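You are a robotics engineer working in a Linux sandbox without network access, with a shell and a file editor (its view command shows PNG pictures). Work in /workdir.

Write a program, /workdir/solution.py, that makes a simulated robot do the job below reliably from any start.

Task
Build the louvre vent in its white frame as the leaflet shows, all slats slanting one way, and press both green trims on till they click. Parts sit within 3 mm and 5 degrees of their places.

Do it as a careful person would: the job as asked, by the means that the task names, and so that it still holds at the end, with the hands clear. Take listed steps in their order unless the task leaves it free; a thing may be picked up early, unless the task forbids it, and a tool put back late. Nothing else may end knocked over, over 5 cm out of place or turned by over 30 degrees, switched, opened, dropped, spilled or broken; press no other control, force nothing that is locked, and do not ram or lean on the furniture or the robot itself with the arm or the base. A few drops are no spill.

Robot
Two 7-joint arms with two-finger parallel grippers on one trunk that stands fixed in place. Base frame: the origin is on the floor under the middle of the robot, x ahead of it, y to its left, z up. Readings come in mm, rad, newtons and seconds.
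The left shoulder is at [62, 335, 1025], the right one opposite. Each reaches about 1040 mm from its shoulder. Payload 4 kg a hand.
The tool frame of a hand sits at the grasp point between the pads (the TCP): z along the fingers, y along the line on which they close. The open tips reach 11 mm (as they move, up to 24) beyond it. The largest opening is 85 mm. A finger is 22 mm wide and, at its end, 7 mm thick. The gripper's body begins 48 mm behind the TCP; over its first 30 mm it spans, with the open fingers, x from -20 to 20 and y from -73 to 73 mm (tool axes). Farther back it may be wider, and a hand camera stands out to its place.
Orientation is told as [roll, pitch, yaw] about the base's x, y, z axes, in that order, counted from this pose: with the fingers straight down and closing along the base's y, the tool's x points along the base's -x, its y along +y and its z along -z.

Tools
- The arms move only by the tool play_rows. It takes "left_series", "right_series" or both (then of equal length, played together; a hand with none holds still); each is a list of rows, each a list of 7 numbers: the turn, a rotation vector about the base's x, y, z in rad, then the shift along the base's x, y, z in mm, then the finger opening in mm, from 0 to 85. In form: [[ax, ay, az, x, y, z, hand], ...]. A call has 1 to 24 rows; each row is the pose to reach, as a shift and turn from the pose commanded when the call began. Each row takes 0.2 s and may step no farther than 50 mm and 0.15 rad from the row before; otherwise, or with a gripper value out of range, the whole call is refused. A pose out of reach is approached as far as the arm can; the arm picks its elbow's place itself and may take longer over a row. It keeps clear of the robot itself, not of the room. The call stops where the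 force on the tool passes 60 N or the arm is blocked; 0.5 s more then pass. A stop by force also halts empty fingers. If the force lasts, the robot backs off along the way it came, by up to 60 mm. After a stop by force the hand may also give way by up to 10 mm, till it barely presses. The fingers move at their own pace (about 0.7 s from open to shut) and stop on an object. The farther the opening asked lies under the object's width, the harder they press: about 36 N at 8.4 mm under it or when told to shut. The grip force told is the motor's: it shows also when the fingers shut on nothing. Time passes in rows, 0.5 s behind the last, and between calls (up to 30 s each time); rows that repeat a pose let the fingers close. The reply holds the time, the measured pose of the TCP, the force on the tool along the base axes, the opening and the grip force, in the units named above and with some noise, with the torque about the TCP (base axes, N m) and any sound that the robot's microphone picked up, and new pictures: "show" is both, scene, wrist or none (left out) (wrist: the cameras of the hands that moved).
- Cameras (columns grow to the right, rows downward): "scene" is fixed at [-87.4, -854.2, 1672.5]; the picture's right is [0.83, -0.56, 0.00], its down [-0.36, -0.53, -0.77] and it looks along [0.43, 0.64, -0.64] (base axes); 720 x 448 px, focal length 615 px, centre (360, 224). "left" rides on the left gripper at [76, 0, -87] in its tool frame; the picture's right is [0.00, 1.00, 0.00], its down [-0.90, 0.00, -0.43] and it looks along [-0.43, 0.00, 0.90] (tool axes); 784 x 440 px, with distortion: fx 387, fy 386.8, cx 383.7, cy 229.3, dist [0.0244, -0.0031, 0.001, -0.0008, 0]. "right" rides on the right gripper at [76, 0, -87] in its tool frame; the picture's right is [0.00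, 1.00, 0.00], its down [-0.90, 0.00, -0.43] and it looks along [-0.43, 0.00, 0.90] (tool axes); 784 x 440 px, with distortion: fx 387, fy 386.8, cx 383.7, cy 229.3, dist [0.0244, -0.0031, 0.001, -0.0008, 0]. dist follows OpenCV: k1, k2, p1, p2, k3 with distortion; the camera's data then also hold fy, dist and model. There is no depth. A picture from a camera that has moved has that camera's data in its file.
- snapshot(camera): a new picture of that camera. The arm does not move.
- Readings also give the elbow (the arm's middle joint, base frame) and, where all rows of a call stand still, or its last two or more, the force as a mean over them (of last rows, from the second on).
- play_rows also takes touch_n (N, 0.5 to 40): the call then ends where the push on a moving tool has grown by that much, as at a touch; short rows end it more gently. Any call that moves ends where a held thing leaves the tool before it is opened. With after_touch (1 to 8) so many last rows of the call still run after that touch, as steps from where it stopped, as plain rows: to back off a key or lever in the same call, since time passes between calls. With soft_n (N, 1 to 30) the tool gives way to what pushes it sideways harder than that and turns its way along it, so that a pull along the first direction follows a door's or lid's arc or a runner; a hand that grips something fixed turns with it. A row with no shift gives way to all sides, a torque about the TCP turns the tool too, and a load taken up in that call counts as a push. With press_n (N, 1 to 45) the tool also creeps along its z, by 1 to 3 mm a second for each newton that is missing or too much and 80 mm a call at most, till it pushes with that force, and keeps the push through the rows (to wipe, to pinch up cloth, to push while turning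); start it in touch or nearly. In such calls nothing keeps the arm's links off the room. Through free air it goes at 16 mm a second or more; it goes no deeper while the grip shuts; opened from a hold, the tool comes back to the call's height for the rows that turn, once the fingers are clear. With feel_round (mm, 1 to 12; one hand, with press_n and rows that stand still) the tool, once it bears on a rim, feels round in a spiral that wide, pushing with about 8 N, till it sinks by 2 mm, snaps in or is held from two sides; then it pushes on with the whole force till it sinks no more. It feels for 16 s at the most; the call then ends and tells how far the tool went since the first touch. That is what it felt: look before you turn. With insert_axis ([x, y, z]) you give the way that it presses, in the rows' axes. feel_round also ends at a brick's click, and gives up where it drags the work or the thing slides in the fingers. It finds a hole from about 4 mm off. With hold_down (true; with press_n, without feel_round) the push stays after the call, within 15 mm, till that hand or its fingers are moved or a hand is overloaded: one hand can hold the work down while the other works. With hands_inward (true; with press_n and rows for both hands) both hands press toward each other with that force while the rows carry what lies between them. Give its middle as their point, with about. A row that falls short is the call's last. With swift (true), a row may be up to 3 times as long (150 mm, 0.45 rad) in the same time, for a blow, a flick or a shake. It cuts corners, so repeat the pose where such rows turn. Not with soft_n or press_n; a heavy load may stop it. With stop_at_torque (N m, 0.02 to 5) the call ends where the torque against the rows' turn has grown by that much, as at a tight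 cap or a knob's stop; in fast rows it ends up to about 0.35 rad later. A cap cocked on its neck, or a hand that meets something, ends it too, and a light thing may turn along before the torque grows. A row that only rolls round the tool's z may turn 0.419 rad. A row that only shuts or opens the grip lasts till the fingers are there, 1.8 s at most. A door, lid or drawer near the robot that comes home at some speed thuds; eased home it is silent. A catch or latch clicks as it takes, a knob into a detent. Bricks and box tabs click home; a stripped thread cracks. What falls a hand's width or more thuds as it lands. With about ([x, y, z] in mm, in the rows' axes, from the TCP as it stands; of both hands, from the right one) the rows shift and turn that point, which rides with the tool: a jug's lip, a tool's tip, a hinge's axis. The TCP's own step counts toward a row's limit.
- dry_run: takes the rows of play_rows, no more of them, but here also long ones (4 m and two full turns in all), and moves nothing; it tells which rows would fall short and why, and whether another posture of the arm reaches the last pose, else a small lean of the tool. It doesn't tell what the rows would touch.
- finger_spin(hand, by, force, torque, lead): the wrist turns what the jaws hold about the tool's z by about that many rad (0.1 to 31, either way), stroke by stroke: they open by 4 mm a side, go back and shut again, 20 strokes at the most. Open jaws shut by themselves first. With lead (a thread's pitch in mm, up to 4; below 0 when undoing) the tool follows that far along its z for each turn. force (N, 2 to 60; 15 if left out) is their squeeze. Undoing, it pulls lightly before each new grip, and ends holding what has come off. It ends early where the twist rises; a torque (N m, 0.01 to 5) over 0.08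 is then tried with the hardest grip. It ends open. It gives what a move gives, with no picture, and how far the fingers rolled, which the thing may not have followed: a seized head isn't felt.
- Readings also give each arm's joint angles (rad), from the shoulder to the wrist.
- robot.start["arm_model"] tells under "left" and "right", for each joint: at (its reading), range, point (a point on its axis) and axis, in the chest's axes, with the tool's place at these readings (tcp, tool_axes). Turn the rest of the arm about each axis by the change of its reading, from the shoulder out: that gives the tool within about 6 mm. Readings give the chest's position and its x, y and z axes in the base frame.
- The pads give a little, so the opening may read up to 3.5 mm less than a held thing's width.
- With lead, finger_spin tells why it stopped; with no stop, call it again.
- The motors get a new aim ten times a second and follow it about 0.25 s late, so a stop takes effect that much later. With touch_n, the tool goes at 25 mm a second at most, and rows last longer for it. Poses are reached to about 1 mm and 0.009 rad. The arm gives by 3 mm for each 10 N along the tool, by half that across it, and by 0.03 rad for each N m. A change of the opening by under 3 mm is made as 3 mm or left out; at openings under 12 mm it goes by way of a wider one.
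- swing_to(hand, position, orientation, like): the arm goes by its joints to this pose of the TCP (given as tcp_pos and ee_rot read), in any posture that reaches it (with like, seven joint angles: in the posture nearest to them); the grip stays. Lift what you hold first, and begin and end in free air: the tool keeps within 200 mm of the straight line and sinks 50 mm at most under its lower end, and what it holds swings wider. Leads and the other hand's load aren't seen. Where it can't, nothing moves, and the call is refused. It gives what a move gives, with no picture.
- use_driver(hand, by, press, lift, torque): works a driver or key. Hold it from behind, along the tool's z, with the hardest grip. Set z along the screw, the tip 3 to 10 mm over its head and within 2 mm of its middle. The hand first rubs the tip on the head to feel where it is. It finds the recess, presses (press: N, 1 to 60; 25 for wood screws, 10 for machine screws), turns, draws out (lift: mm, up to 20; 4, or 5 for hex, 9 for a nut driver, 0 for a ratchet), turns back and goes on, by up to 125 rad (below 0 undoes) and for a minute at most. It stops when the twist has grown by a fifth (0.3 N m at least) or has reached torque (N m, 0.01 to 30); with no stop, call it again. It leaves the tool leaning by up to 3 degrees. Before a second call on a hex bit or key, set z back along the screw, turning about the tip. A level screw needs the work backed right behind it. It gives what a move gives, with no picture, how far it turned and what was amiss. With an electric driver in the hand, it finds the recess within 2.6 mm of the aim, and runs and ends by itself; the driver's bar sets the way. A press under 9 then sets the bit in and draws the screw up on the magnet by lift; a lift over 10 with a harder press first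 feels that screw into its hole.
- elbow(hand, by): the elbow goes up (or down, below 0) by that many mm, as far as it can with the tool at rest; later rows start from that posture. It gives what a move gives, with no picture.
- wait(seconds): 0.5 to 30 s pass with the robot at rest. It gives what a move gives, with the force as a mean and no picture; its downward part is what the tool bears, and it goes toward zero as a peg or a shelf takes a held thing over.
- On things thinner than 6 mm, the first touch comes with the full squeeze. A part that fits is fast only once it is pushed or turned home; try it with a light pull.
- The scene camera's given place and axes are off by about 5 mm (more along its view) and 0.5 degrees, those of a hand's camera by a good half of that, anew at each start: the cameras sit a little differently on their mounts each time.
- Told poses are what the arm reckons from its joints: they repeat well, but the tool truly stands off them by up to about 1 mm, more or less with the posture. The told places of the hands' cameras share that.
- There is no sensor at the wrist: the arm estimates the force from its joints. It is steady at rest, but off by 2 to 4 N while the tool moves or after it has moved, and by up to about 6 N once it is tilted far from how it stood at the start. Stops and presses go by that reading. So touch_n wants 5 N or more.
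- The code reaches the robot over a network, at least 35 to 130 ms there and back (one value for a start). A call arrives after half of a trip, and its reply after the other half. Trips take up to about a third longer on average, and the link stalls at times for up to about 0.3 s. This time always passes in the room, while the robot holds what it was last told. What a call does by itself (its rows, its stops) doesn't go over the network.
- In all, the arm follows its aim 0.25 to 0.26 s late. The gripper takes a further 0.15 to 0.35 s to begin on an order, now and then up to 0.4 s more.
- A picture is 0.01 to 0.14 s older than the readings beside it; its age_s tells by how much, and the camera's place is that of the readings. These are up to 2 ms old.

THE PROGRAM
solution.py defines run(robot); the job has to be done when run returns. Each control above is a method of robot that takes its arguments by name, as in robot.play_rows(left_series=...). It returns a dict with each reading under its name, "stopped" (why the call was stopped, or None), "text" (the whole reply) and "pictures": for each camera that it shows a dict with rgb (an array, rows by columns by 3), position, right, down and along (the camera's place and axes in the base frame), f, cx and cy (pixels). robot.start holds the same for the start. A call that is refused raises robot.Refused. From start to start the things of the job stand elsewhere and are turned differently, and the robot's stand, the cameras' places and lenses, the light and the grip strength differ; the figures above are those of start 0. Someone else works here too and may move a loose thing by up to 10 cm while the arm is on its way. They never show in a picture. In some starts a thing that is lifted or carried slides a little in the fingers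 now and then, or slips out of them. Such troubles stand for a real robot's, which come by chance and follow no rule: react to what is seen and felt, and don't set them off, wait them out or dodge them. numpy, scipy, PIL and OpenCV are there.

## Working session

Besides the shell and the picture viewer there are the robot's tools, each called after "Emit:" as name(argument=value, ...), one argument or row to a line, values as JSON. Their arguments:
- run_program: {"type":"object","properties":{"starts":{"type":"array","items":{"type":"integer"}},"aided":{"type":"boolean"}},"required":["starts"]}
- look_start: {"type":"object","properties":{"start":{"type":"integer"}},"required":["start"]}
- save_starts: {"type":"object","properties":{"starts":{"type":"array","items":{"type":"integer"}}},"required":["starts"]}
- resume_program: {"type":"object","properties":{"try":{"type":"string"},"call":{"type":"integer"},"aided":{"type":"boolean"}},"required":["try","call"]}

Start 0 reads:
t: 0.0
left_tcp_pos: [454.1, 71.9, 1028.9]
left_ee_rot: [0.0, 0.0, 0.0]
left_force: [0.0, 0.0, 0.0]
left_ft_torque: [0.0, 0.0, 0.0]
left_finger_gap: 85.3
left_gripper_force: 0.0
left_joint angles: [0.347, 0.431, -0.358, 1.393, 0.15, 1.344, 2.433]
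left_elbow: [225.0, 276.0, 1408.0]
right_tcp_pos: [538.4, -415.7, 1043.0]
right_ee_rot: [0.0, -0.002, 0.0]
right_force: [0.0, 0.0, 0.0]
right_ft_torque: [0.0, 0.0, 0.0]
right_finger_gap: 85.3
right_gripper_force: 0.0
right_joint angles: [0.372, 0.539, 0.956, 1.337, -0.436, 1.48, -2.59]
right_elbow: [268.1, -257.0, 1383.0]
chest position: [-0.0, -0.1, 1024.6]
chest axes: [[1.0, 0.0004, 0.0], [-0.0004, 1.0, 0.0], [0.0, 0.0, 1.0]]
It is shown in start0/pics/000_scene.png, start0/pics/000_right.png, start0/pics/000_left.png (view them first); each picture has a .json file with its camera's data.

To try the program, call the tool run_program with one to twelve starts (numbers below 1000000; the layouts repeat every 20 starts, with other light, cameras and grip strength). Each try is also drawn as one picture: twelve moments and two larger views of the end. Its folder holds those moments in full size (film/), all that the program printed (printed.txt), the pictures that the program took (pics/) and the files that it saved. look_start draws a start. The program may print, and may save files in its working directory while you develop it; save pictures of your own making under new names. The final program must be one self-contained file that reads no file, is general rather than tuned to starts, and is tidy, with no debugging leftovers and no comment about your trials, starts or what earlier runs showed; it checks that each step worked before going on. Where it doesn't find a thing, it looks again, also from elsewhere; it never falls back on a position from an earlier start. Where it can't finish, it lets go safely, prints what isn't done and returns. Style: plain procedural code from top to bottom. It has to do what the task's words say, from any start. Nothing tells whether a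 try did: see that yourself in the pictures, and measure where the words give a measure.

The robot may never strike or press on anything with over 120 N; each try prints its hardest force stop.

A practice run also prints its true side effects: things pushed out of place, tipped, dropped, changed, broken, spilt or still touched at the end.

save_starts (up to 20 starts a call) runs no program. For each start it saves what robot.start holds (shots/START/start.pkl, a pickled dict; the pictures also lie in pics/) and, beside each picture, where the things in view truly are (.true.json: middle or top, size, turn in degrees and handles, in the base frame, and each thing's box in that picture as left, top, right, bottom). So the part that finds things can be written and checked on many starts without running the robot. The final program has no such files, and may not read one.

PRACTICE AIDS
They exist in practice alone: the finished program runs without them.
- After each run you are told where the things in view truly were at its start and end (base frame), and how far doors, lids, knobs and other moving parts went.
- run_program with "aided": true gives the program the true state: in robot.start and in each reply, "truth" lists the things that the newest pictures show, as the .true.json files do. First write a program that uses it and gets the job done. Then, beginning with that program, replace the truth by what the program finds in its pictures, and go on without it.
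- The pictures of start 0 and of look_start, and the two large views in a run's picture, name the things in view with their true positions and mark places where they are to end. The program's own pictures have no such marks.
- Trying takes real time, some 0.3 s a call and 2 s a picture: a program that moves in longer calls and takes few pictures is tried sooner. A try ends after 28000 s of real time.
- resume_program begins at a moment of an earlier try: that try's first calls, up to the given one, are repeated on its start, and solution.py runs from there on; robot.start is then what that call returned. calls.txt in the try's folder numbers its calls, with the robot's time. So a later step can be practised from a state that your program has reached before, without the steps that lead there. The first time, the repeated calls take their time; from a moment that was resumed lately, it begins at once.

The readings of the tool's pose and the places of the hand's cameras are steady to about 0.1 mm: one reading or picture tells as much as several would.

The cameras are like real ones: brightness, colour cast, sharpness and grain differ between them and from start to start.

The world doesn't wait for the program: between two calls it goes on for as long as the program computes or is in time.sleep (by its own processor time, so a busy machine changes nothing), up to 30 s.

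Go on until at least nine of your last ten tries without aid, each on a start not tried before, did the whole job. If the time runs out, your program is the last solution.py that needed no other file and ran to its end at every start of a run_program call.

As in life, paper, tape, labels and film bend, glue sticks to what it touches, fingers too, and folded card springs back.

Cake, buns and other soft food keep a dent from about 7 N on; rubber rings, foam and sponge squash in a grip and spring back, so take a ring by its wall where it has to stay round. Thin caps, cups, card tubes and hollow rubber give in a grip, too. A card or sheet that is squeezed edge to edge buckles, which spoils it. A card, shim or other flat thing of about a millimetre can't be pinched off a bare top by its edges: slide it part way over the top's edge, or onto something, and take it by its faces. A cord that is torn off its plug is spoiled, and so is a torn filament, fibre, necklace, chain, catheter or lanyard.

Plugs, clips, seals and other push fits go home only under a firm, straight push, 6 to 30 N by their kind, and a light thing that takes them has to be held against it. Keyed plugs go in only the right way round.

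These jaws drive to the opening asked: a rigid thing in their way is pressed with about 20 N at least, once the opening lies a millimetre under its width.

```bash
cd /workdir; ls -laR . | head -50; cat start0/pics/*.json; nproc; free -g; python3 -V; pip list 2>/dev/null
```

```text
.:
total 16
drwxr-xr-x  4 agent agent 4096 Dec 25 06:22 .
drwxr-xr-x 22 root  root  4096 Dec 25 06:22 ..
drwxr-xr-x  2 agent agent 4096 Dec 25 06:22 pics
drwxr-xr-x  3 agent agent 4096 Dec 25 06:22 start0

./pics:
total 8
drwxr-xr-x 2 agent agent 4096 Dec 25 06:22 .
drwxr-xr-x 4 agent agent 4096 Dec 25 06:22 ..

./start0:
total 12
drwxr-xr-x 3 agent agent 4096 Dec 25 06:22 .
drwxr-xr-x 4 agent agent 4096 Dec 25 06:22 ..
drwxr-xr-x 2 agent agent 4096 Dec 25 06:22 pics

./start0/pics:
total 1312
drwxr-xr-x 2 agent agent   4096 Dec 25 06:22 .
drwxr-xr-x 3 agent agent   4096 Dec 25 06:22 ..
-rw-r--r-- 1 agent agent    270 Jan  1  1970 000_left.json
-rw-r--r-- 1 agent agent 471797 Jan  1  1970 000_left.png
-rw-r--r-- 1 agent agent    272 Jan  1  1970 000_right.json
-rw-r--r-- 1 agent agent 354829 Jan  1  1970 000_right.png
-rw-r--r-- 1 agent agent    196 Jan  1  1970 000_scene.json
-rw-r--r-- 1 agent agent 488073 Jan  1  1970 000_scene.png
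{"position": [377.6, 73.5, 1115.1], "right": [-0.0012, 1.0, 0.0007], "down": [0.9016, 0.0008, 0.4326], "along": [0.4326, 0.0011, -0.9016], "f": 387.0, "cx": 383.7, "cy": 229.3, "fy": 386.8, "dist": [0.0244, -0.0031, 0.001, -0.0008, 0], "model": "radial", "age_s": 0.031}{"position": [463.2, -416.1, 1130.6], "right": [-0.0011, 1.0, 0.0016], "down": [0.9012, 0.0004, 0.4333], "along": [0.4333, 0.0019, -0.9013], "f": 387.0, "cx": 383.7, "cy": 229.3, "fy": 386.8, "dist": [0.0244, -0.0031, 0.001, -0.0008, 0], "model": "radial", "age_s": 0.028}{"position": [-87.4, -854.2, 1672.5], "right": [0.8268, -0.5625, 0.0], "down": [-0.3582, -0.5265, -0.7711], "along": [0.4338, 0.6375, -0.6368], "f": 615.4, "cx": 360.0, "cy": 224.0, "age_s": 0.09}2
               total        used        free      shared  buff/cache   available
Mem:               3           0           3           0           0           3
Swap:              0           0           0
Python 3.13.15
```

View /workdir/start0/pics/000_scene.png

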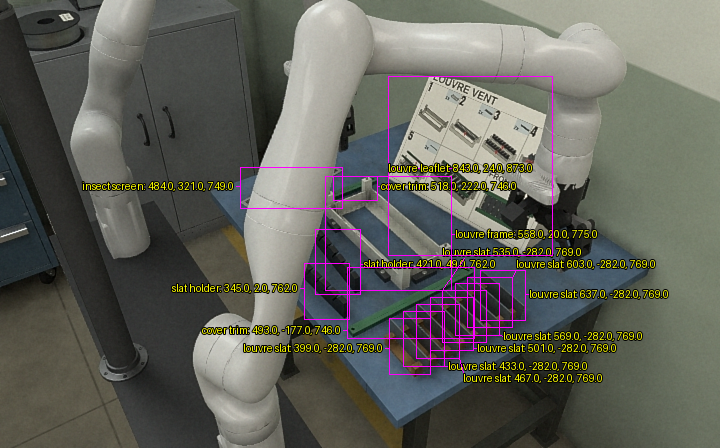

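View /workdir/start0/pics/000_right.png

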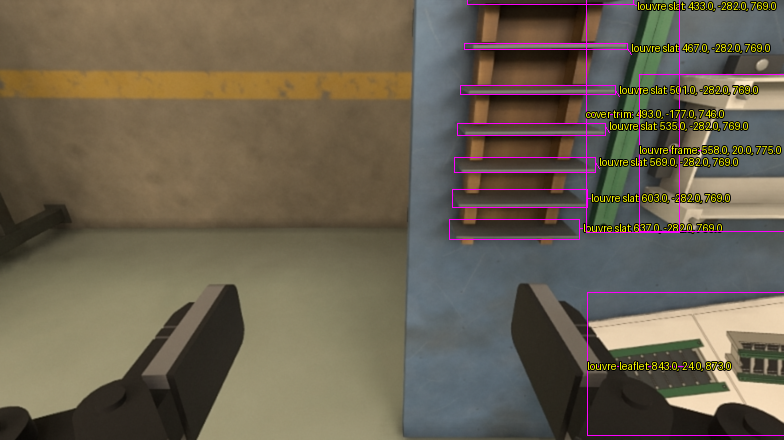

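View /workdir/start0/pics/000_left.png

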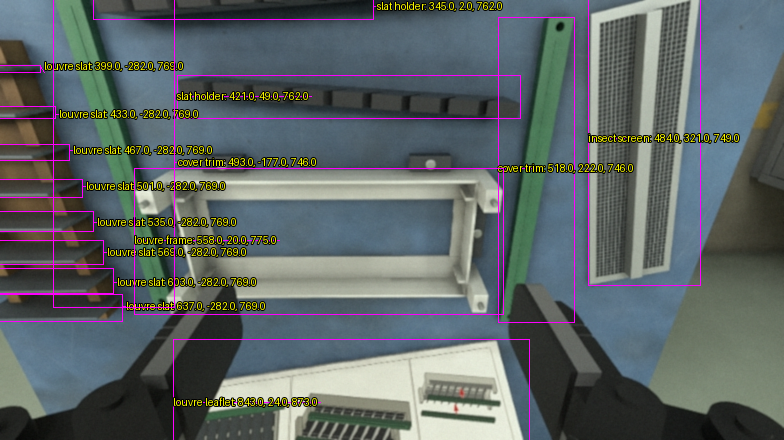

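Emit:
save_starts(
  starts=[0,1,2,3,4,5,6,7,8,9,10,11,12,13,14,15,16,17,18,19],
)

```text
shots/0: start.pkl, pics/000_scene.true.json, pics/000_right.true.json, pics/000_left.true.json
shots/1: start.pkl, pics/000_scene.true.json, pics/000_right.true.json, pics/000_left.true.json
shots/2: start.pkl, pics/000_scene.true.json, pics/000_right.true.json, pics/000_left.true.json
shots/3: start.pkl, pics/000_scene.true.json, pics/000_right.true.json, pics/000_left.true.json
shots/4: start.pkl, pics/000_scene.true.json, pics/000_right.true.json, pics/000_left.true.json
shots/5: start.pkl, pics/000_scene.true.json, pics/000_right.true.json, pics/000_left.true.json
shots/6: start.pkl, pics/000_scene.true.json, pics/000_right.true.json, pics/000_left.true.json
shots/7: start.pkl, pics/000_scene.true.json, pics/000_right.true.json, pics/000_left.true.json
shots/8: start.pkl, pics/000_scene.true.json, pics/000_right.true.json, pics/000_left.true.json
shots/9: start.pkl, pics/000_scene.true.json, pics/000_right.true.json, pics/000_left.true.json
shots/10: start.pkl, pics/000_scene.true.json, pics/000_right.true.json, pics/000_left.true.json
shots/11: start.pkl, pics/000_scene.true.json, pics/000_right.true.json, pics/000_left.true.json
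shots/12: start.pkl, pics/000_scene.true.json, pics/000_right.true.json, pics/000_left.true.json
shots/13: start.pkl, pics/000_scene.true.json, pics/000_right.true.json, pics/000_left.true.json
shots/14: start.pkl, pics/000_scene.true.json, pics/000_right.true.json, pics/000_left.true.json
shots/15: start.pkl, pics/000_scene.true.json, pics/000_right.true.json, pics/000_left.true.json
shots/16: start.pkl, pics/000_scene.true.json, pics/000_right.true.json, pics/000_left.true.json
shots/17: start.pkl, pics/000_scene.true.json, pics/000_right.true.json, pics/000_left.true.json
shots/18: start.pkl, pics/000_scene.true.json, pics/000_right.true.json, pics/000_left.true.json
shots/19: start.pkl, pics/000_scene.true.json, pics/000_right.true.json, pics/000_left.true.json
```

```bash
cd /workdir; ls -R shots | head -40; for f in shots/0/pics/*.true.json; do echo $f; cat $f; echo; done; python3 -c "
import pickle
s=pickle.load(open('shots/0/start.pkl','rb'))
for k,v in s.items():
    if k!='pictures': print(k,v)
"
```

```text
shots:
0
1
10
11
12
13
14
15
16
17
18
19
2
3
4
5
6
7
8
9

shots/0:
pics
start.pkl

shots/0/pics:
000_left.json
000_left.png
000_left.true.json
000_right.json
000_right.png
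000_right.true.json
000_scene.json
000_scene.png
000_scene.true.json

shots/1:
pics
start.pkl
shots/0/pics/000_left.true.json
{"time_s": 0.0, "things": [{"name": "insect screen", "centre": [484.0, 321.0, 749.0], "size": [277.0, 86.0, 18.0], "yaw": 13.0, "tilt": 0, "foot_top_z": [740.0, 758.0], "box": [588, -3, 700, 285]}, {"name": "slat holder", "centre": [345.0, 2.0, 762.0], "size": [278.0, 12.0, 44.0], "yaw": -86.0, "tilt": 0, "foot_top_z": [740.0, 784.0], "box": [93, -3, 373, 19]}, {"name": "slat holder", "centre": [421.0, 49.0, 762.0], "size": [278.0, 12.0, 44.0], "yaw": -94.0, "tilt": 0, "foot_top_z": [740.0, 784.0], "box": [177, 75, 520, 118]}, {"name": "louvre slat", "centre": [399.0, -282.0, 769.0], "size": [3.0, 121.0, 42.0], "yaw": 0.0, "tilt": 0, "foot_top_z": [748.0, 790.0], "box": [-32, 65, 40, 72]}, {"name": "louvre slat", "centre": [433.0, -282.0, 769.0], "size": [3.0, 121.0, 42.0], "yaw": 0.0, "tilt": 0, "foot_top_z": [748.0, 790.0], "box": [-32, 106, 55, 118]}, {"name": "louvre slat", "centre": [467.0, -282.0, 769.0], "size": [3.0, 121.0, 42.0], "yaw": 0.0, "tilt": 0, "foot_top_z": [748.0, 790.0], "box": [-31, 144, 69, 160]}, {"name": "louvre slat", "centre": [501.0, -282.0, 769.0], "size": [3.0, 121.0, 42.0], "yaw": 0.0, "tilt": 0, "foot_top_z": [748.0, 790.0], "box": [-31, 179, 82, 197]}, {"name": "louvre slat", "centre": [535.0, -282.0, 769.0], "size": [3.0, 121.0, 42.0], "yaw": 0.0, "tilt": 0, "foot_top_z": [748.0, 790.0], "box": [-31, 211, 93, 231]}, {"name": "louvre slat", "centre": [569.0, -282.0, 769.0], "size": [3.0, 121.0, 42.0], "yaw": 0.0, "tilt": 0, "foot_top_z": [748.0, 790.0], "box": [-31, 240, 103, 264]}, {"name": "louvre slat", "centre": [603.0, -282.0, 769.0], "size": [3.0, 121.0, 42.0], "yaw": 0.0, "tilt": 0, "foot_top_z": [748.0, 790.0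], "box": [-31, 268, 113, 293]}, {"name": "louvre slat", "centre": [637.0, -282.0, 769.0], "size": [3.0, 121.0, 42.0], "yaw": 0.0, "tilt": 0, "foot_top_z": [748.0, 790.0], "box": [-24, 294, 122, 321]}, {"name": "cover trim", "centre": [518.0, 222.0, 746.0], "size": [314.0, 21.0, 13.0], "yaw": 0.0, "tilt": 0, "foot_top_z": [740.0, 753.0], "box": [498, 17, 574, 322]}, {"name": "cover trim", "centre": [493.0, -177.0, 746.0], "size": [314.0, 21.0, 13.0], "yaw": 0.0, "tilt": 0, "foot_top_z": [740.0, 753.0], "box": [53, -4, 174, 307]}, {"name": "louvre frame", "centre": [558.0, 20.0, 775.0], "size": [314.0, 130.0, 70.0], "yaw": -90.0, "tilt": 0, "foot_top_z": [740.0, 810.0], "box": [134, 168, 503, 314]}, {"name": "louvre leaflet", "centre": [843.0, 24.0, 873.0], "size": [420.0, 193.0, 265.0], "yaw": -80.0, "tilt": 0, "foot_top_z": [740.0, 1005.0], "box": [173, 339, 529, 462]}]}
shots/0/pics/000_right.true.json
{"time_s": 0.0, "things": [{"name": "insect screen", "centre": [484.0, 321.0, 749.0], "size": [277.0, 86.0, 18.0], "yaw": 13.0, "tilt": 0, "foot_top_z": [740.0, 758.0]}, {"name": "slat holder", "centre": [345.0, 2.0, 762.0], "size": [278.0, 12.0, 44.0], "yaw": -86.0, "tilt": 0, "foot_top_z": [740.0, 784.0]}, {"name": "slat holder", "centre": [421.0, 49.0, 762.0], "size": [278.0, 12.0, 44.0], "yaw": -94.0, "tilt": 0, "foot_top_z": [740.0, 784.0]}, {"name": "louvre slat", "centre": [399.0, -282.0, 769.0], "size": [3.0, 121.0, 42.0], "yaw": 0.0, "tilt": 0, "foot_top_z": [748.0, 790.0]}, {"name": "louvre slat", "centre": [433.0, -282.0, 769.0], "size": [3.0, 121.0, 42.0], "yaw": 0.0, "tilt": 0, "foot_top_z": [748.0, 790.0], "box": [467, -2, 633, 4]}, {"name": "louvre slat", "centre": [467.0, -282.0, 769.0], "size": [3.0, 121.0, 42.0], "yaw": 0.0, "tilt": 0, "foot_top_z": [748.0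, 790.0], "box": [464, 43, 627, 49]}, {"name": "louvre slat", "centre": [501.0, -282.0, 769.0], "size": [3.0, 121.0, 42.0], "yaw": 0.0, "tilt": 0, "foot_top_z": [748.0, 790.0], "box": [460, 85, 615, 94]}, {"name": "louvre slat", "centre": [535.0, -282.0, 769.0], "size": [3.0, 121.0, 42.0], "yaw": 0.0, "tilt": 0, "foot_top_z": [748.0, 790.0], "box": [457, 123, 605, 135]}, {"name": "louvre slat", "centre": [569.0, -282.0, 769.0], "size": [3.0, 121.0, 42.0], "yaw": 0.0, "tilt": 0, "foot_top_z": [748.0, 790.0], "box": [454, 157, 595, 172]}, {"name": "louvre slat", "centre": [603.0, -282.0, 769.0], "size": [3.0, 121.0, 42.0], "yaw": 0.0, "tilt": 0, "foot_top_z": [748.0, 790.0], "box": [452, 189, 587, 207]}, {"name": "louvre slat", "centre": [637.0, -282.0, 769.0], "size": [3.0, 121.0, 42.0], "yaw": 0.0, "tilt": 0, "foot_top_z": [748.0, 790.0], "box": [449, 219, 579, 239]}, {"name": "cover trim", "centre": [518.0, 222.0, 746.0], "size": [314.0, 21.0, 13.0], "yaw": 0.0, "tilt": 0, "foot_top_z": [740.0, 753.0]}, {"name": "cover trim", "centre": [493.0, -177.0, 746.0], "size": [314.0, 21.0, 13.0], "yaw": 0.0, "tilt": 0, "foot_top_z": [740.0, 753.0], "box": [586, -3, 679, 232]}, {"name": "louvre frame", "centre": [558.0, 20.0, 775.0], "size": [314.0, 130.0, 70.0], "yaw": -90.0, "tilt": 0, "foot_top_z": [740.0, 810.0], "box": [639, 74, 797, 231]}, {"name": "louvre leaflet", "centre": [843.0, 24.0, 873.0], "size": [420.0, 193.0, 265.0], "yaw": -80.0, "tilt": 0, "foot_top_z": [740.0, 1005.0], "box": [587, 292, 799, 435]}]}
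shots/0/pics/000_scene.true.json
{"time_s": 0.0, "things": [{"name": "insect screen", "centre": [484.0, 321.0, 749.0], "size": [277.0, 86.0, 18.0], "yaw": 13.0, "tilt": 0, "foot_top_z": [740.0, 758.0], "box": [240, 167, 342, 208]}, {"name": "slat holder", "centre": [345.0, 2.0, 762.0], "size": [278.0, 12.0, 44.0], "yaw": -86.0, "tilt": 0, "foot_top_z": [740.0, 784.0], "box": [304, 263, 349, 319]}, {"name": "slat holder", "centre": [421.0, 49.0, 762.0], "size": [278.0, 12.0, 44.0], "yaw": -94.0, "tilt": 0, "foot_top_z": [740.0, 784.0], "box": [315, 229, 360, 294]}, {"name": "louvre slat", "centre": [399.0, -282.0, 769.0], "size": [3.0, 121.0, 42.0], "yaw": 0.0, "tilt": 0, "foot_top_z": [748.0, 790.0], "box": [389, 318, 430, 374]}, {"name": "louvre slat", "centre": [433.0, -282.0, 769.0], "size": [3.0, 121.0, 42.0], "yaw": 0.0, "tilt": 0, "foot_top_z": [748.0, 790.0], "box": [403, 311, 444, 366]}, {"name": "louvre slat", "centre": [467.0, -282.0, 769.0], "size": [3.0, 121.0, 42.0], "yaw": 0.0, "tilt": 0, "foot_top_z": [748.0, 790.0], "box": [416, 304, 459, 358]}, {"name": "louvre slat", "centre": [501.0, -282.0, 769.0], "size": [3.0, 121.0, 42.0], "yaw": 0.0, "tilt": 0, "foot_top_z": [748.0, 790.0], "box": [430, 297, 473, 350]}, {"name": "louvre slat", "centre": [535.0, -282.0, 769.0], "size": [3.0, 121.0, 42.0], "yaw": 0.0, "tilt": 0, "foot_top_z": [748.0, 790.0], "box": [442, 290, 486, 342]}, {"name": "louvre slat", "centre": [569.0, -282.0, 769.0], "size": [3.0, 121.0, 42.0], "yaw": 0.0, "tilt": 0, "foot_top_z": [748.0, 790.0], "box": [455, 283, 499, 335]}, {"name": "louvre slat", "centre": [603.0, -282.0, 769.0], "size": [3.0, 121.0, 42.0], "yaw": 0.0, "tilt": 0, "foot_top_z": [748.0, 790.0], "box": [467, 277, 512, 327]}, {"name": "louvre slat", "centre": [637.0, -282.0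, 769.0], "size": [3.0, 121.0, 42.0], "yaw": 0.0, "tilt": 0, "foot_top_z": [748.0, 790.0], "box": [480, 270, 525, 320]}, {"name": "cover trim", "centre": [518.0, 222.0, 746.0], "size": [314.0, 21.0, 13.0], "yaw": 0.0, "tilt": 0, "foot_top_z": [740.0, 753.0], "box": [333, 176, 377, 200]}, {"name": "cover trim", "centre": [493.0, -177.0, 746.0], "size": [314.0, 21.0, 13.0], "yaw": 0.0, "tilt": 0, "foot_top_z": [740.0, 753.0], "box": [347, 267, 474, 338]}, {"name": "louvre frame", "centre": [558.0, 20.0, 775.0], "size": [314.0, 130.0, 70.0], "yaw": -90.0, "tilt": 0, "foot_top_z": [740.0, 810.0], "box": [325, 176, 451, 290]}, {"name": "louvre leaflet", "centre": [843.0, 24.0, 873.0], "size": [420.0, 193.0, 265.0], "yaw": -80.0, "tilt": 0, "foot_top_z": [740.0, 1005.0], "box": [388, 76, 552, 255]}]}
stopped None
text t: 0.0
left_tcp_pos: [454.1, 71.9, 1028.9]
left_ee_rot: [0.0, 0.0, 0.0]
left_force: [0.0, 0.0, 0.0]
left_ft_torque: [0.0, 0.0, 0.0]
left_finger_gap: 85.3
left_gripper_force: 0.0
left_joint angles: [0.347, 0.431, -0.358, 1.393, 0.15, 1.344, 2.433]
left_elbow: [225.0, 276.0, 1408.0]
right_tcp_pos: [538.4, -415.7, 1043.0]
right_ee_rot: [0.0, -0.002, 0.0]
right_force: [0.0, 0.0, 0.0]
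right_ft_torque: [0.0, 0.0, 0.0]
right_finger_gap: 85.3
right_gripper_force: 0.0
right_joint angles: [0.372, 0.539, 0.956, 1.337, -0.436, 1.48, -2.59]
right_elbow: [268.1, -257.0, 1383.0]
chest position: [-0.0, -0.1, 1024.6]
chest axes: [[1.0, 0.0004, 0.0], [-0.0004, 1.0, 0.0], [0.0, 0.0, 1.0]]
t 0.0
left_tcp_pos [454.1, 71.9, 1028.9]
left_ee_rot [0.0, 0.0, 0.0]
left_force [0.0, 0.0, 0.0]
left_ft_torque [0.0, 0.0, 0.0]
left_finger_gap 85.3
left_gripper_force 0.0
left_joint angles [0.347, 0.431, -0.358, 1.393, 0.15, 1.344, 2.433]
left_elbow [225.0, 276.0, 1408.0]
right_tcp_pos [538.4, -415.7, 1043.0]
right_ee_rot [0.0, -0.002, 0.0]
right_force [0.0, 0.0, 0.0]
right_ft_torque [0.0, 0.0, 0.0]
right_finger_gap 85.3
right_gripper_force 0.0
right_joint angles [0.372, 0.539, 0.956, 1.337, -0.436, 1.48, -2.59]
right_elbow [268.1, -257.0, 1383.0]
chest position [-0.0, -0.1, 1024.6]
chest axes [[1.0, 0.0004, 0.0], [-0.0004, 1.0, 0.0], [0.0, 0.0, 1.0]]
arm_model {'left': {'at': [0.34715, 0.43145, -0.35762, 1.39225, 0.15062, 1.3439, 2.43334], 'range': [[-3.05433, 3.05433], [-2.19911, 2.19911], [-3.05433, 3.05433], [0.03491, 2.53073], [-3.05433, 3.05433], [-2.04204, 2.04204], [-3.05433, 3.05433]], 'point': [[60.0, 330.0, -128.4], [61.8, 335.1, 0.0], [146.7, 311.1, 191.1], [225.5, 276.3, 383.1], [375.8, 139.2, 337.3], [454.1, 71.9, 313.6], [454.1, 71.6, 146.1]], 'axis': [[0.0, 0.0, -1.0], [0.3402, 0.9404, 0.0], [0.3933, -0.1423, 0.9084], [0.6177, 0.7727, -0.1464], [0.7401, -0.634, -0.2242], [0.6506, 0.7594, -0.0002], [0.0005, -0.0006, -1.0]], 'slides': [False, False, False, False, False, False, False], 'tcp': [454.2, 71.6, 4.1], 'tool_axes': [[-1.0, 0.0, -0.0005], [0.0, 1.0, -0.0006], [0.0005, -0.0006, -1.0]]}, 'right': {'at': [0.3721, 0.53896, 0.95609, 1.33745, -0.43563, 1.48039, -2.58955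], 'range': [[-3.05433, 3.05433], [-2.19911, 2.19911], [-3.05433, 3.05433], [0.03491, 2.53073], [-3.05433, 3.05433], [-2.04204, 2.04204], [-3.05433, 3.05433]], 'point': [[60.0, -330.0, -128.4], [62.0, -335.0, 0.0], [164.9, -301.7, 180.6], [268.3, -257.4, 358.4], [447.9, -361.2, 337.1], [537.8, -416.3, 327.6], [538.1, -416.1, 160.2]], 'axis': [[0.0, 0.0, 1.0], [-0.3636, 0.9316, 0.0], [-0.4781, -0.1866, -0.8582], [0.4435, 0.7922, -0.4193], [-0.8481, 0.5222, 0.0895], [0.5244, 0.8515, 0.001], [-0.0013, -0.0005, 1.0]], 'slides': [False, False, False, False, False, False, False], 'tcp': [538.3, -416.0, 18.1], 'tool_axes': [[-1.0, -0.0001, -0.0013], [-0.0001, 1.0, 0.0005], [0.0013, 0.0005, -1.0]]}}
```

```bash
cd /workdir; python3 -c "
import json
for s in range(20):
    d=json.load(open(f'shots/{s}/pics/000_scene.true.json'))
    print('---',s)
    for t in d['things']:
        print('  ',t['name'],t['centre'],t['size'],t['yaw'],t['tilt'],t['foot_top_z'], {k:v for k,v in t.items() if k not in ('name','centre','size','yaw','tilt','foot_top_z','box')} or '')
" > all.txt; grep -v 'louvre slat' all.txt; grep -E -- '---|slat ' all.txt | grep -v holder | awk '/---/{print n, last; n=0; print; getline; print; n=1; next}{n++; last=$0}'
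```

```text
--- 0
   insect screen [484.0, 321.0, 749.0] [277.0, 86.0, 18.0] 13.0 0 [740.0, 758.0] 
   slat holder [345.0, 2.0, 762.0] [278.0, 12.0, 44.0] -86.0 0 [740.0, 784.0] 
   slat holder [421.0, 49.0, 762.0] [278.0, 12.0, 44.0] -94.0 0 [740.0, 784.0] 
   cover trim [518.0, 222.0, 746.0] [314.0, 21.0, 13.0] 0.0 0 [740.0, 753.0] 
   cover trim [493.0, -177.0, 746.0] [314.0, 21.0, 13.0] 0.0 0 [740.0, 753.0] 
   louvre frame [558.0, 20.0, 775.0] [314.0, 130.0, 70.0] -90.0 0 [740.0, 810.0] 
   louvre leaflet [843.0, 24.0, 873.0] [420.0, 193.0, 265.0] -80.0 0 [740.0, 1005.0] 
--- 1
   insect screen [630.0, 431.0, 749.0] [277.0, 86.0, 18.0] 10.0 0 [740.0, 758.0] 
   slat holder [483.0, 116.0, 762.0] [278.0, 12.0, 44.0] -91.0 0 [740.0, 784.0] 
   slat holder [395.0, 111.0, 762.0] [278.0, 12.0, 44.0] 102.0 0 [740.0, 784.0] 
   cover trim [546.0, 320.0, 746.0] [314.0, 21.0, 13.0] -3.0 0 [740.0, 753.0] 
   cover trim [561.0, -76.0, 746.0] [314.0, 21.0, 13.0] -2.0 0 [740.0, 753.0] 
   louvre frame [608.0, 120.0, 775.0] [314.0, 130.0, 70.0] -90.0 0 [740.0, 810.0] 
   louvre leaflet [875.0, 89.0, 873.0] [420.0, 193.0, 265.0] -95.0 0 [740.0, 1005.0] 
--- 2
   insect screen [531.0, 285.0, 749.0] [277.0, 86.0, 18.0] -3.0 0 [740.0, 758.0] 
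   slat holder [436.0, -53.0, 762.0] [278.0, 12.0, 44.0] -82.0 0 [740.0, 784.0] 
   slat holder [374.0, -37.0, 762.0] [278.0, 12.0, 44.0] -93.0 0 [740.0, 784.0] 
   cover trim [550.0, 167.0, 746.0] [314.0, 21.0, 13.0] 1.0 0 [740.0, 753.0] 
   cover trim [491.0, -229.0, 746.0] [314.0, 21.0, 13.0] 3.0 0 [740.0, 753.0] 
   louvre frame [558.0, -30.0, 775.0] [314.0, 130.0, 70.0] -90.0 0 [740.0, 810.0] 
--- 3
   insect screen [665.0, 374.0, 749.0] [277.0, 86.0, 18.0] -167.0 0 [740.0, 758.0] 
   slat holder [490.0, 86.0, 762.0] [278.0, 12.0, 44.0] -94.0 0 [740.0, 784.0] 
   slat holder [412.0, 90.0, 762.0] [278.0, 12.0, 44.0] 88.0 0 [740.0, 784.0] 
   cover trim [531.0, 263.0, 746.0] [314.0, 21.0, 13.0] 2.0 0 [740.0, 753.0] 
   cover trim [564.0, -140.0, 746.0] [314.0, 21.0, 13.0] 1.0 0 [740.0, 753.0] 
   louvre frame [608.0, 70.0, 775.0] [314.0, 130.0, 70.0] -90.0 0 [740.0, 810.0] 
--- 4
   insect screen [481.0, 339.0, 749.0] [277.0, 86.0, 18.0] -173.0 0 [740.0, 758.0] 
   slat holder [426.0, 25.0, 762.0] [278.0, 12.0, 44.0] -92.0 0 [740.0, 784.0] 
   slat holder [361.0, -6.0, 762.0] [278.0, 12.0, 44.0] 91.0 0 [740.0, 784.0] 
   cover trim [480.0, 221.0, 746.0] [314.0, 21.0, 13.0] 6.0 0 [740.0, 753.0] 
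   cover trim [491.0, -193.0, 746.0] [314.0, 21.0, 13.0] -1.0 0 [740.0, 753.0] 
   louvre frame [558.0, 20.0, 775.0] [314.0, 130.0, 70.0] -90.0 0 [740.0, 810.0] 
--- 5
   insect screen [474.0, 424.0, 749.0] [277.0, 86.0, 18.0] 12.0 0 [740.0, 758.0] 
   slat holder [395.0, 135.0, 762.0] [278.0, 12.0, 44.0] 90.0 0 [740.0, 784.0] 
   slat holder [428.0, 107.0, 762.0] [278.0, 12.0, 44.0] -89.0 0 [740.0, 784.0] 
   cover trim [521.0, 311.0, 746.0] [314.0, 21.0, 13.0] -2.0 0 [740.0, 753.0] 
   cover trim [493.0, -90.0, 746.0] [314.0, 21.0, 13.0] 1.0 0 [740.0, 753.0] 
   louvre frame [558.0, 120.0, 775.0] [314.0, 130.0, 70.0] -90.0 0 [740.0, 810.0] 
   louvre leaflet [850.0, 156.0, 873.0] [420.0, 193.0, 265.0] -82.0 0 [740.0, 1005.0] 
--- 6
   insect screen [520.0, 293.0, 749.0] [277.0, 86.0, 18.0] 0.0 0 [740.0, 758.0] 
   slat holder [288.0, -53.0, 762.0] [278.0, 12.0, 44.0] -96.0 0 [740.0, 784.0] 
   slat holder [358.0, 7.0, 762.0] [278.0, 12.0, 44.0] -97.0 0 [740.0, 784.0] 
   cover trim [500.0, 184.0, 746.0] [314.0, 21.0, 13.0] 3.0 0 [740.0, 753.0] 
   cover trim [440.0, -230.0, 746.0] [314.0, 21.0, 13.0] -1.0 0 [740.0, 753.0] 
   louvre frame [508.0, -30.0, 775.0] [314.0, 130.0, 70.0] -90.0 0 [740.0, 810.0] 
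--- 7
   insect screen [610.0, 326.0, 749.0] [277.0, 86.0, 18.0] -1.0 0 [740.0, 758.0] 
   slat holder [428.0, 55.0, 762.0] [278.0, 12.0, 44.0] -92.0 0 [740.0, 784.0] 
   slat holder [482.0, -5.0, 762.0] [278.0, 12.0, 44.0] -91.0 0 [740.0, 784.0] 
   cover trim [552.0, 240.0, 746.0] [314.0, 21.0, 13.0] 1.0 0 [740.0, 753.0] 
   cover trim [521.0, -187.0, 746.0] [314.0, 21.0, 13.0] 1.0 0 [740.0, 753.0] 
   louvre frame [608.0, 20.0, 775.0] [314.0, 130.0, 70.0] -90.0 0 [740.0, 810.0] 
--- 8
   insect screen [424.0, 282.0, 749.0] [277.0, 86.0, 18.0] -6.0 0 [740.0, 758.0] 
   slat holder [289.0, -59.0, 762.0] [278.0, 12.0, 44.0] 101.0 0 [740.0, 784.0] 
   slat holder [362.0, -25.0, 762.0] [278.0, 12.0, 44.0] 89.0 0 [740.0, 784.0] 
   cover trim [447.0, 185.0, 746.0] [314.0, 21.0, 13.0] -2.0 0 [740.0, 753.0] 
   cover trim [575.0, -230.0, 746.0] [314.0, 21.0, 13.0] 2.0 0 [740.0, 753.0] 
   louvre frame [508.0, -30.0, 775.0] [314.0, 130.0, 70.0] -90.0 0 [740.0, 810.0] 
   louvre leaflet [761.0, 55.0, 873.0] [420.0, 193.0, 265.0] -96.0 0 [740.0, 1005.0] 
--- 9
   insect screen [551.0, 267.0, 749.0] [277.0, 86.0, 18.0] -10.0 0 [740.0, 758.0] 
   slat holder [330.0, -40.0, 762.0] [278.0, 12.0, 44.0] 94.0 0 [740.0, 784.0] 
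   slat holder [385.0, -41.0, 762.0] [278.0, 12.0, 44.0] -87.0 0 [740.0, 784.0] 
   cover trim [468.0, 172.0, 746.0] [314.0, 21.0, 13.0] 0.0 0 [740.0, 753.0] 
   cover trim [432.0, -241.0, 746.0] [314.0, 21.0, 13.0] -1.0 0 [740.0, 753.0] 
   louvre frame [508.0, -30.0, 775.0] [314.0, 130.0, 70.0] -90.0 0 [740.0, 810.0] 
   louvre leaflet [745.0, -63.0, 873.0] [420.0, 193.0, 265.0] -90.0 0 [740.0, 1005.0] 
--- 10
   insect screen [544.0, 292.0, 749.0] [277.0, 86.0, 18.0] 8.0 0 [740.0, 758.0] 
   slat holder [403.0, -27.0, 762.0] [278.0, 12.0, 44.0] -90.0 0 [740.0, 784.0] 
   slat holder [443.0, -34.0, 762.0] [278.0, 12.0, 44.0] -91.0 0 [740.0, 784.0] 
   cover trim [530.0, 200.0, 746.0] [314.0, 21.0, 13.0] 0.0 0 [740.0, 753.0] 
   cover trim [488.0, -240.0, 746.0] [314.0, 21.0, 13.0] 0.0 0 [740.0, 753.0] 
   louvre frame [558.0, -30.0, 775.0] [314.0, 130.0, 70.0] -90.0 0 [740.0, 810.0] 
--- 11
   insect screen [498.0, 333.0, 749.0] [277.0, 86.0, 18.0] -8.0 0 [740.0, 758.0] 
   slat holder [405.0, 41.0, 762.0] [278.0, 12.0, 44.0] -97.0 0 [740.0, 784.0] 
   slat holder [484.0, 28.0, 762.0] [278.0, 12.0, 44.0] -82.0 0 [740.0, 784.0] 
   cover trim [541.0, 225.0, 746.0] [314.0, 21.0, 13.0] -1.0 0 [740.0, 753.0] 
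   cover trim [541.0, -170.0, 746.0] [314.0, 21.0, 13.0] -1.0 0 [740.0, 753.0] 
   louvre frame [608.0, 20.0, 775.0] [314.0, 130.0, 70.0] -90.0 0 [740.0, 810.0] 
--- 12
   insect screen [606.0, 236.0, 749.0] [277.0, 86.0, 18.0] 2.0 0 [740.0, 758.0] 
   slat holder [418.0, -83.0, 762.0] [278.0, 12.0, 44.0] -94.0 0 [740.0, 784.0] 
   slat holder [494.0, -89.0, 762.0] [278.0, 12.0, 44.0] -92.0 0 [740.0, 784.0] 
   cover trim [573.0, 124.0, 746.0] [314.0, 21.0, 13.0] -2.0 0 [740.0, 753.0] 
   cover trim [577.0, -284.0, 746.0] [314.0, 21.0, 13.0] -1.0 0 [740.0, 753.0] 
   louvre frame [608.0, -80.0, 775.0] [314.0, 130.0, 70.0] -90.0 0 [740.0, 810.0] 
--- 13
   insect screen [475.0, 287.0, 749.0] [277.0, 86.0, 18.0] -7.0 0 [740.0, 758.0] 
   slat holder [349.0, -39.0, 762.0] [278.0, 12.0, 44.0] -82.0 0 [740.0, 784.0] 
   slat holder [423.0, -24.0, 762.0] [278.0, 12.0, 44.0] -91.0 0 [740.0, 784.0] 
   cover trim [565.0, 174.0, 746.0] [314.0, 21.0, 13.0] -6.0 0 [740.0, 753.0] 
   cover trim [490.0, -242.0, 746.0] [314.0, 21.0, 13.0] 0.0 0 [740.0, 753.0] 
   louvre frame [558.0, -30.0, 775.0] [314.0, 130.0, 70.0] -90.0 0 [740.0, 810.0] 
--- 14
   insect screen [488.0, 414.0, 749.0] [277.0, 86.0, 18.0] 3.0 0 [740.0, 758.0] 
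   slat holder [316.0, 131.0, 762.0] [278.0, 12.0, 44.0] -92.0 0 [740.0, 784.0] 
   slat holder [403.0, 153.0, 762.0] [278.0, 12.0, 44.0] -91.0 0 [740.0, 784.0] 
   cover trim [468.0, 332.0, 746.0] [314.0, 21.0, 13.0] -1.0 0 [740.0, 753.0] 
   cover trim [517.0, -72.0, 746.0] [314.0, 21.0, 13.0] -1.0 0 [740.0, 753.0] 
   louvre frame [508.0, 120.0, 775.0] [314.0, 130.0, 70.0] -90.0 0 [740.0, 810.0] 
   louvre leaflet [788.0, 205.0, 873.0] [420.0, 193.0, 265.0] -93.0 0 [740.0, 1005.0] 
--- 15
   insect screen [484.0, 335.0, 749.0] [277.0, 86.0, 18.0] -172.0 0 [740.0, 758.0] 
   slat holder [329.0, 100.0, 762.0] [278.0, 12.0, 44.0] -94.0 0 [740.0, 784.0] 
   slat holder [447.0, -1.0, 762.0] [278.0, 12.0, 44.0] -90.0 0 [740.0, 784.0] 
   cover trim [534.0, 225.0, 746.0] [314.0, 21.0, 13.0] 0.0 0 [740.0, 753.0] 
   cover trim [539.0, -175.0, 746.0] [314.0, 21.0, 13.0] 0.0 0 [740.0, 753.0] 
   louvre frame [558.0, 20.0, 775.0] [314.0, 130.0, 70.0] -90.0 0 [740.0, 810.0] 
   louvre leaflet [834.0, -39.0, 873.0] [420.0, 193.0, 265.0] -93.0 0 [740.0, 1005.0] 
--- 16
   insect screen [566.0, 213.0, 749.0] [277.0, 86.0, 18.0] -1.0 0 [740.0, 758.0] 
   slat holder [487.0, -66.0, 762.0] [278.0, 12.0, 44.0] -86.0 0 [740.0, 784.0] 
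   slat holder [547.0, -50.0, 762.0] [278.0, 12.0, 44.0] -87.0 0 [740.0, 784.0] 
   cover trim [607.0, 132.0, 746.0] [314.0, 21.0, 13.0] 2.0 0 [740.0, 753.0] 
   cover trim [597.0, -282.0, 746.0] [314.0, 21.0, 13.0] 2.0 0 [740.0, 753.0] 
   louvre frame [658.0, -80.0, 775.0] [314.0, 130.0, 70.0] -90.0 0 [740.0, 810.0] 
--- 17
   insect screen [473.0, 371.0, 749.0] [277.0, 86.0, 18.0] -2.0 0 [740.0, 758.0] 
   slat holder [260.0, 80.0, 762.0] [278.0, 12.0, 44.0] -78.0 0 [740.0, 784.0] 
   slat holder [348.0, 53.0, 762.0] [278.0, 12.0, 44.0] -91.0 0 [740.0, 784.0] 
   cover trim [380.0, 279.0, 746.0] [314.0, 21.0, 13.0] 3.0 0 [740.0, 753.0] 
   cover trim [481.0, -132.0, 746.0] [314.0, 21.0, 13.0] -177.0 0 [740.0, 753.0] 
   louvre frame [458.0, 70.0, 775.0] [314.0, 130.0, 70.0] -90.0 0 [740.0, 810.0] 
   louvre leaflet [777.0, 117.0, 873.0] [420.0, 193.0, 265.0] -88.0 0 [740.0, 1005.0] 
--- 18
   insect screen [537.0, 339.0, 749.0] [277.0, 86.0, 18.0] -11.0 0 [740.0, 758.0] 
   slat holder [401.0, 16.0, 762.0] [278.0, 12.0, 44.0] -88.0 0 [740.0, 784.0] 
   slat holder [322.0, 22.0, 762.0] [278.0, 12.0, 44.0] 91.0 0 [740.0, 784.0] 
   cover trim [475.0, 223.0, 746.0] [314.0, 21.0, 13.0] -3.0 0 [740.0, 753.0] 
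   cover trim [519.0, -186.0, 746.0] [314.0, 21.0, 13.0] 1.0 0 [740.0, 753.0] 
   louvre frame [558.0, 20.0, 775.0] [314.0, 130.0, 70.0] -90.0 0 [740.0, 810.0] 
   louvre leaflet [833.0, 8.0, 873.0] [420.0, 193.0, 265.0] -102.0 0 [740.0, 1005.0] 
--- 19
   insect screen [487.0, 221.0, 749.0] [277.0, 86.0, 18.0] -8.0 0 [740.0, 758.0] 
   slat holder [399.0, -113.0, 762.0] [278.0, 12.0, 44.0] 91.0 0 [740.0, 784.0] 
   slat holder [449.0, -78.0, 762.0] [278.0, 12.0, 44.0] -91.0 0 [740.0, 784.0] 
   cover trim [516.0, 119.0, 746.0] [314.0, 21.0, 13.0] 4.0 0 [740.0, 753.0] 
   cover trim [518.0, -282.0, 746.0] [314.0, 21.0, 13.0] 0.0 0 [740.0, 753.0] 
   louvre frame [558.0, -80.0, 775.0] [314.0, 130.0, 70.0] -90.0 0 [740.0, 810.0] 
 
--- 0
   louvre slat [399.0, -282.0, 769.0] [3.0, 121.0, 42.0] 0.0 0 [748.0, 790.0] 
8    louvre slat [637.0, -282.0, 769.0] [3.0, 121.0, 42.0] 0.0 0 [748.0, 790.0] 
--- 1
   louvre slat [449.0, -182.0, 769.0] [3.0, 121.0, 42.0] 0.0 0 [748.0, 790.0] 
8    louvre slat [687.0, -182.0, 769.0] [3.0, 121.0, 42.0] 0.0 0 [748.0, 790.0] 
--- 2
   louvre slat [399.0, -332.0, 769.0] [3.0, 121.0, 42.0] 0.0 0 [748.0, 790.0] 
8    louvre slat [637.0, -332.0, 769.0] [3.0, 121.0, 42.0] 0.0 0 [748.0, 790.0] 
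--- 3
   louvre slat [449.0, -232.0, 769.0] [3.0, 121.0, 42.0] 0.0 0 [748.0, 790.0] 
8    louvre slat [687.0, -232.0, 769.0] [3.0, 121.0, 42.0] 0.0 0 [748.0, 790.0] 
--- 4
   louvre slat [399.0, -282.0, 769.0] [3.0, 121.0, 42.0] 0.0 0 [748.0, 790.0] 
8    louvre slat [637.0, -282.0, 769.0] [3.0, 121.0, 42.0] 0.0 0 [748.0, 790.0] 
--- 5
   louvre slat [399.0, -182.0, 769.0] [3.0, 121.0, 42.0] 0.0 0 [748.0, 790.0] 
8    louvre slat [637.0, -182.0, 769.0] [3.0, 121.0, 42.0] 0.0 0 [748.0, 790.0] 
--- 6
   louvre slat [349.0, -332.0, 769.0] [3.0, 121.0, 42.0] 0.0 0 [748.0, 790.0] 
8    louvre slat [587.0, -332.0, 769.0] [3.0, 121.0, 42.0] 0.0 0 [748.0, 790.0] 
--- 7
   louvre slat [449.0, -282.0, 769.0] [3.0, 121.0, 42.0] 0.0 0 [748.0, 790.0] 
8    louvre slat [687.0, -282.0, 769.0] [3.0, 121.0, 42.0] 0.0 0 [748.0, 790.0] 
--- 8
   louvre slat [349.0, -332.0, 769.0] [3.0, 121.0, 42.0] 0.0 0 [748.0, 790.0] 
8    louvre slat [587.0, -332.0, 769.0] [3.0, 121.0, 42.0] 0.0 0 [748.0, 790.0] 
--- 9
   louvre slat [349.0, -332.0, 769.0] [3.0, 121.0, 42.0] 0.0 0 [748.0, 790.0] 
8    louvre slat [587.0, -332.0, 769.0] [3.0, 121.0, 42.0] 0.0 0 [748.0, 790.0] 
--- 10
   louvre slat [399.0, -332.0, 769.0] [3.0, 121.0, 42.0] 0.0 0 [748.0, 790.0] 
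8    louvre slat [637.0, -332.0, 769.0] [3.0, 121.0, 42.0] 0.0 0 [748.0, 790.0] 
--- 11
   louvre slat [449.0, -282.0, 769.0] [3.0, 121.0, 42.0] 0.0 0 [748.0, 790.0] 
8    louvre slat [687.0, -282.0, 769.0] [3.0, 121.0, 42.0] 0.0 0 [748.0, 790.0] 
--- 12
   louvre slat [449.0, -382.0, 769.0] [3.0, 121.0, 42.0] 0.0 0 [748.0, 790.0] 
8    louvre slat [687.0, -382.0, 769.0] [3.0, 121.0, 42.0] 0.0 0 [748.0, 790.0] 
--- 13
   louvre slat [399.0, -332.0, 769.0] [3.0, 121.0, 42.0] 0.0 0 [748.0, 790.0] 
8    louvre slat [637.0, -332.0, 769.0] [3.0, 121.0, 42.0] 0.0 0 [748.0, 790.0] 
--- 14
   louvre slat [349.0, -182.0, 769.0] [3.0, 121.0, 42.0] 0.0 0 [748.0, 790.0] 
8    louvre slat [587.0, -182.0, 769.0] [3.0, 121.0, 42.0] 0.0 0 [748.0, 790.0] 
--- 15
   louvre slat [399.0, -282.0, 769.0] [3.0, 121.0, 42.0] 0.0 0 [748.0, 790.0] 
8    louvre slat [637.0, -282.0, 769.0] [3.0, 121.0, 42.0] 0.0 0 [748.0, 790.0] 
--- 16
   louvre slat [499.0, -382.0, 769.0] [3.0, 121.0, 42.0] 0.0 0 [748.0, 790.0] 
8    louvre slat [737.0, -382.0, 769.0] [3.0, 121.0, 42.0] 0.0 0 [748.0, 790.0] 
--- 17
   louvre slat [299.0, -232.0, 769.0] [3.0, 121.0, 42.0] 0.0 0 [748.0, 790.0] 
8    louvre slat [537.0, -232.0, 769.0] [3.0, 121.0, 42.0] 0.0 0 [748.0, 790.0] 
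--- 18
   louvre slat [399.0, -282.0, 769.0] [3.0, 121.0, 42.0] 0.0 0 [748.0, 790.0] 
8    louvre slat [637.0, -282.0, 769.0] [3.0, 121.0, 42.0] 0.0 0 [748.0, 790.0] 
--- 19
   louvre slat [399.0, -382.0, 769.0] [3.0, 121.0, 42.0] 0.0 0 [748.0, 790.0] 
```

```bash
cd /workdir; python3 -c "
import cv2, numpy as np
for k in range(2):
  ims=[cv2.imread(f'shots/{s}/pics/000_scene.png') for s in range(k*6,k*6+6)]
  print([i.shape for i in ims])
  cv2.imwrite(f'm{k}.png',np.vstack([np.hstack(ims[i:i+2]) for i in (0,2,4)]))
"
```

```text
[(448, 720, 3), (448, 720, 3), (448, 720, 3), (448, 720, 3), (448, 720, 3), (448, 720, 3)]
[(448, 720, 3), (448, 720, 3), (448, 720, 3), (448, 720, 3), (448, 720, 3), (448, 720, 3)]
```

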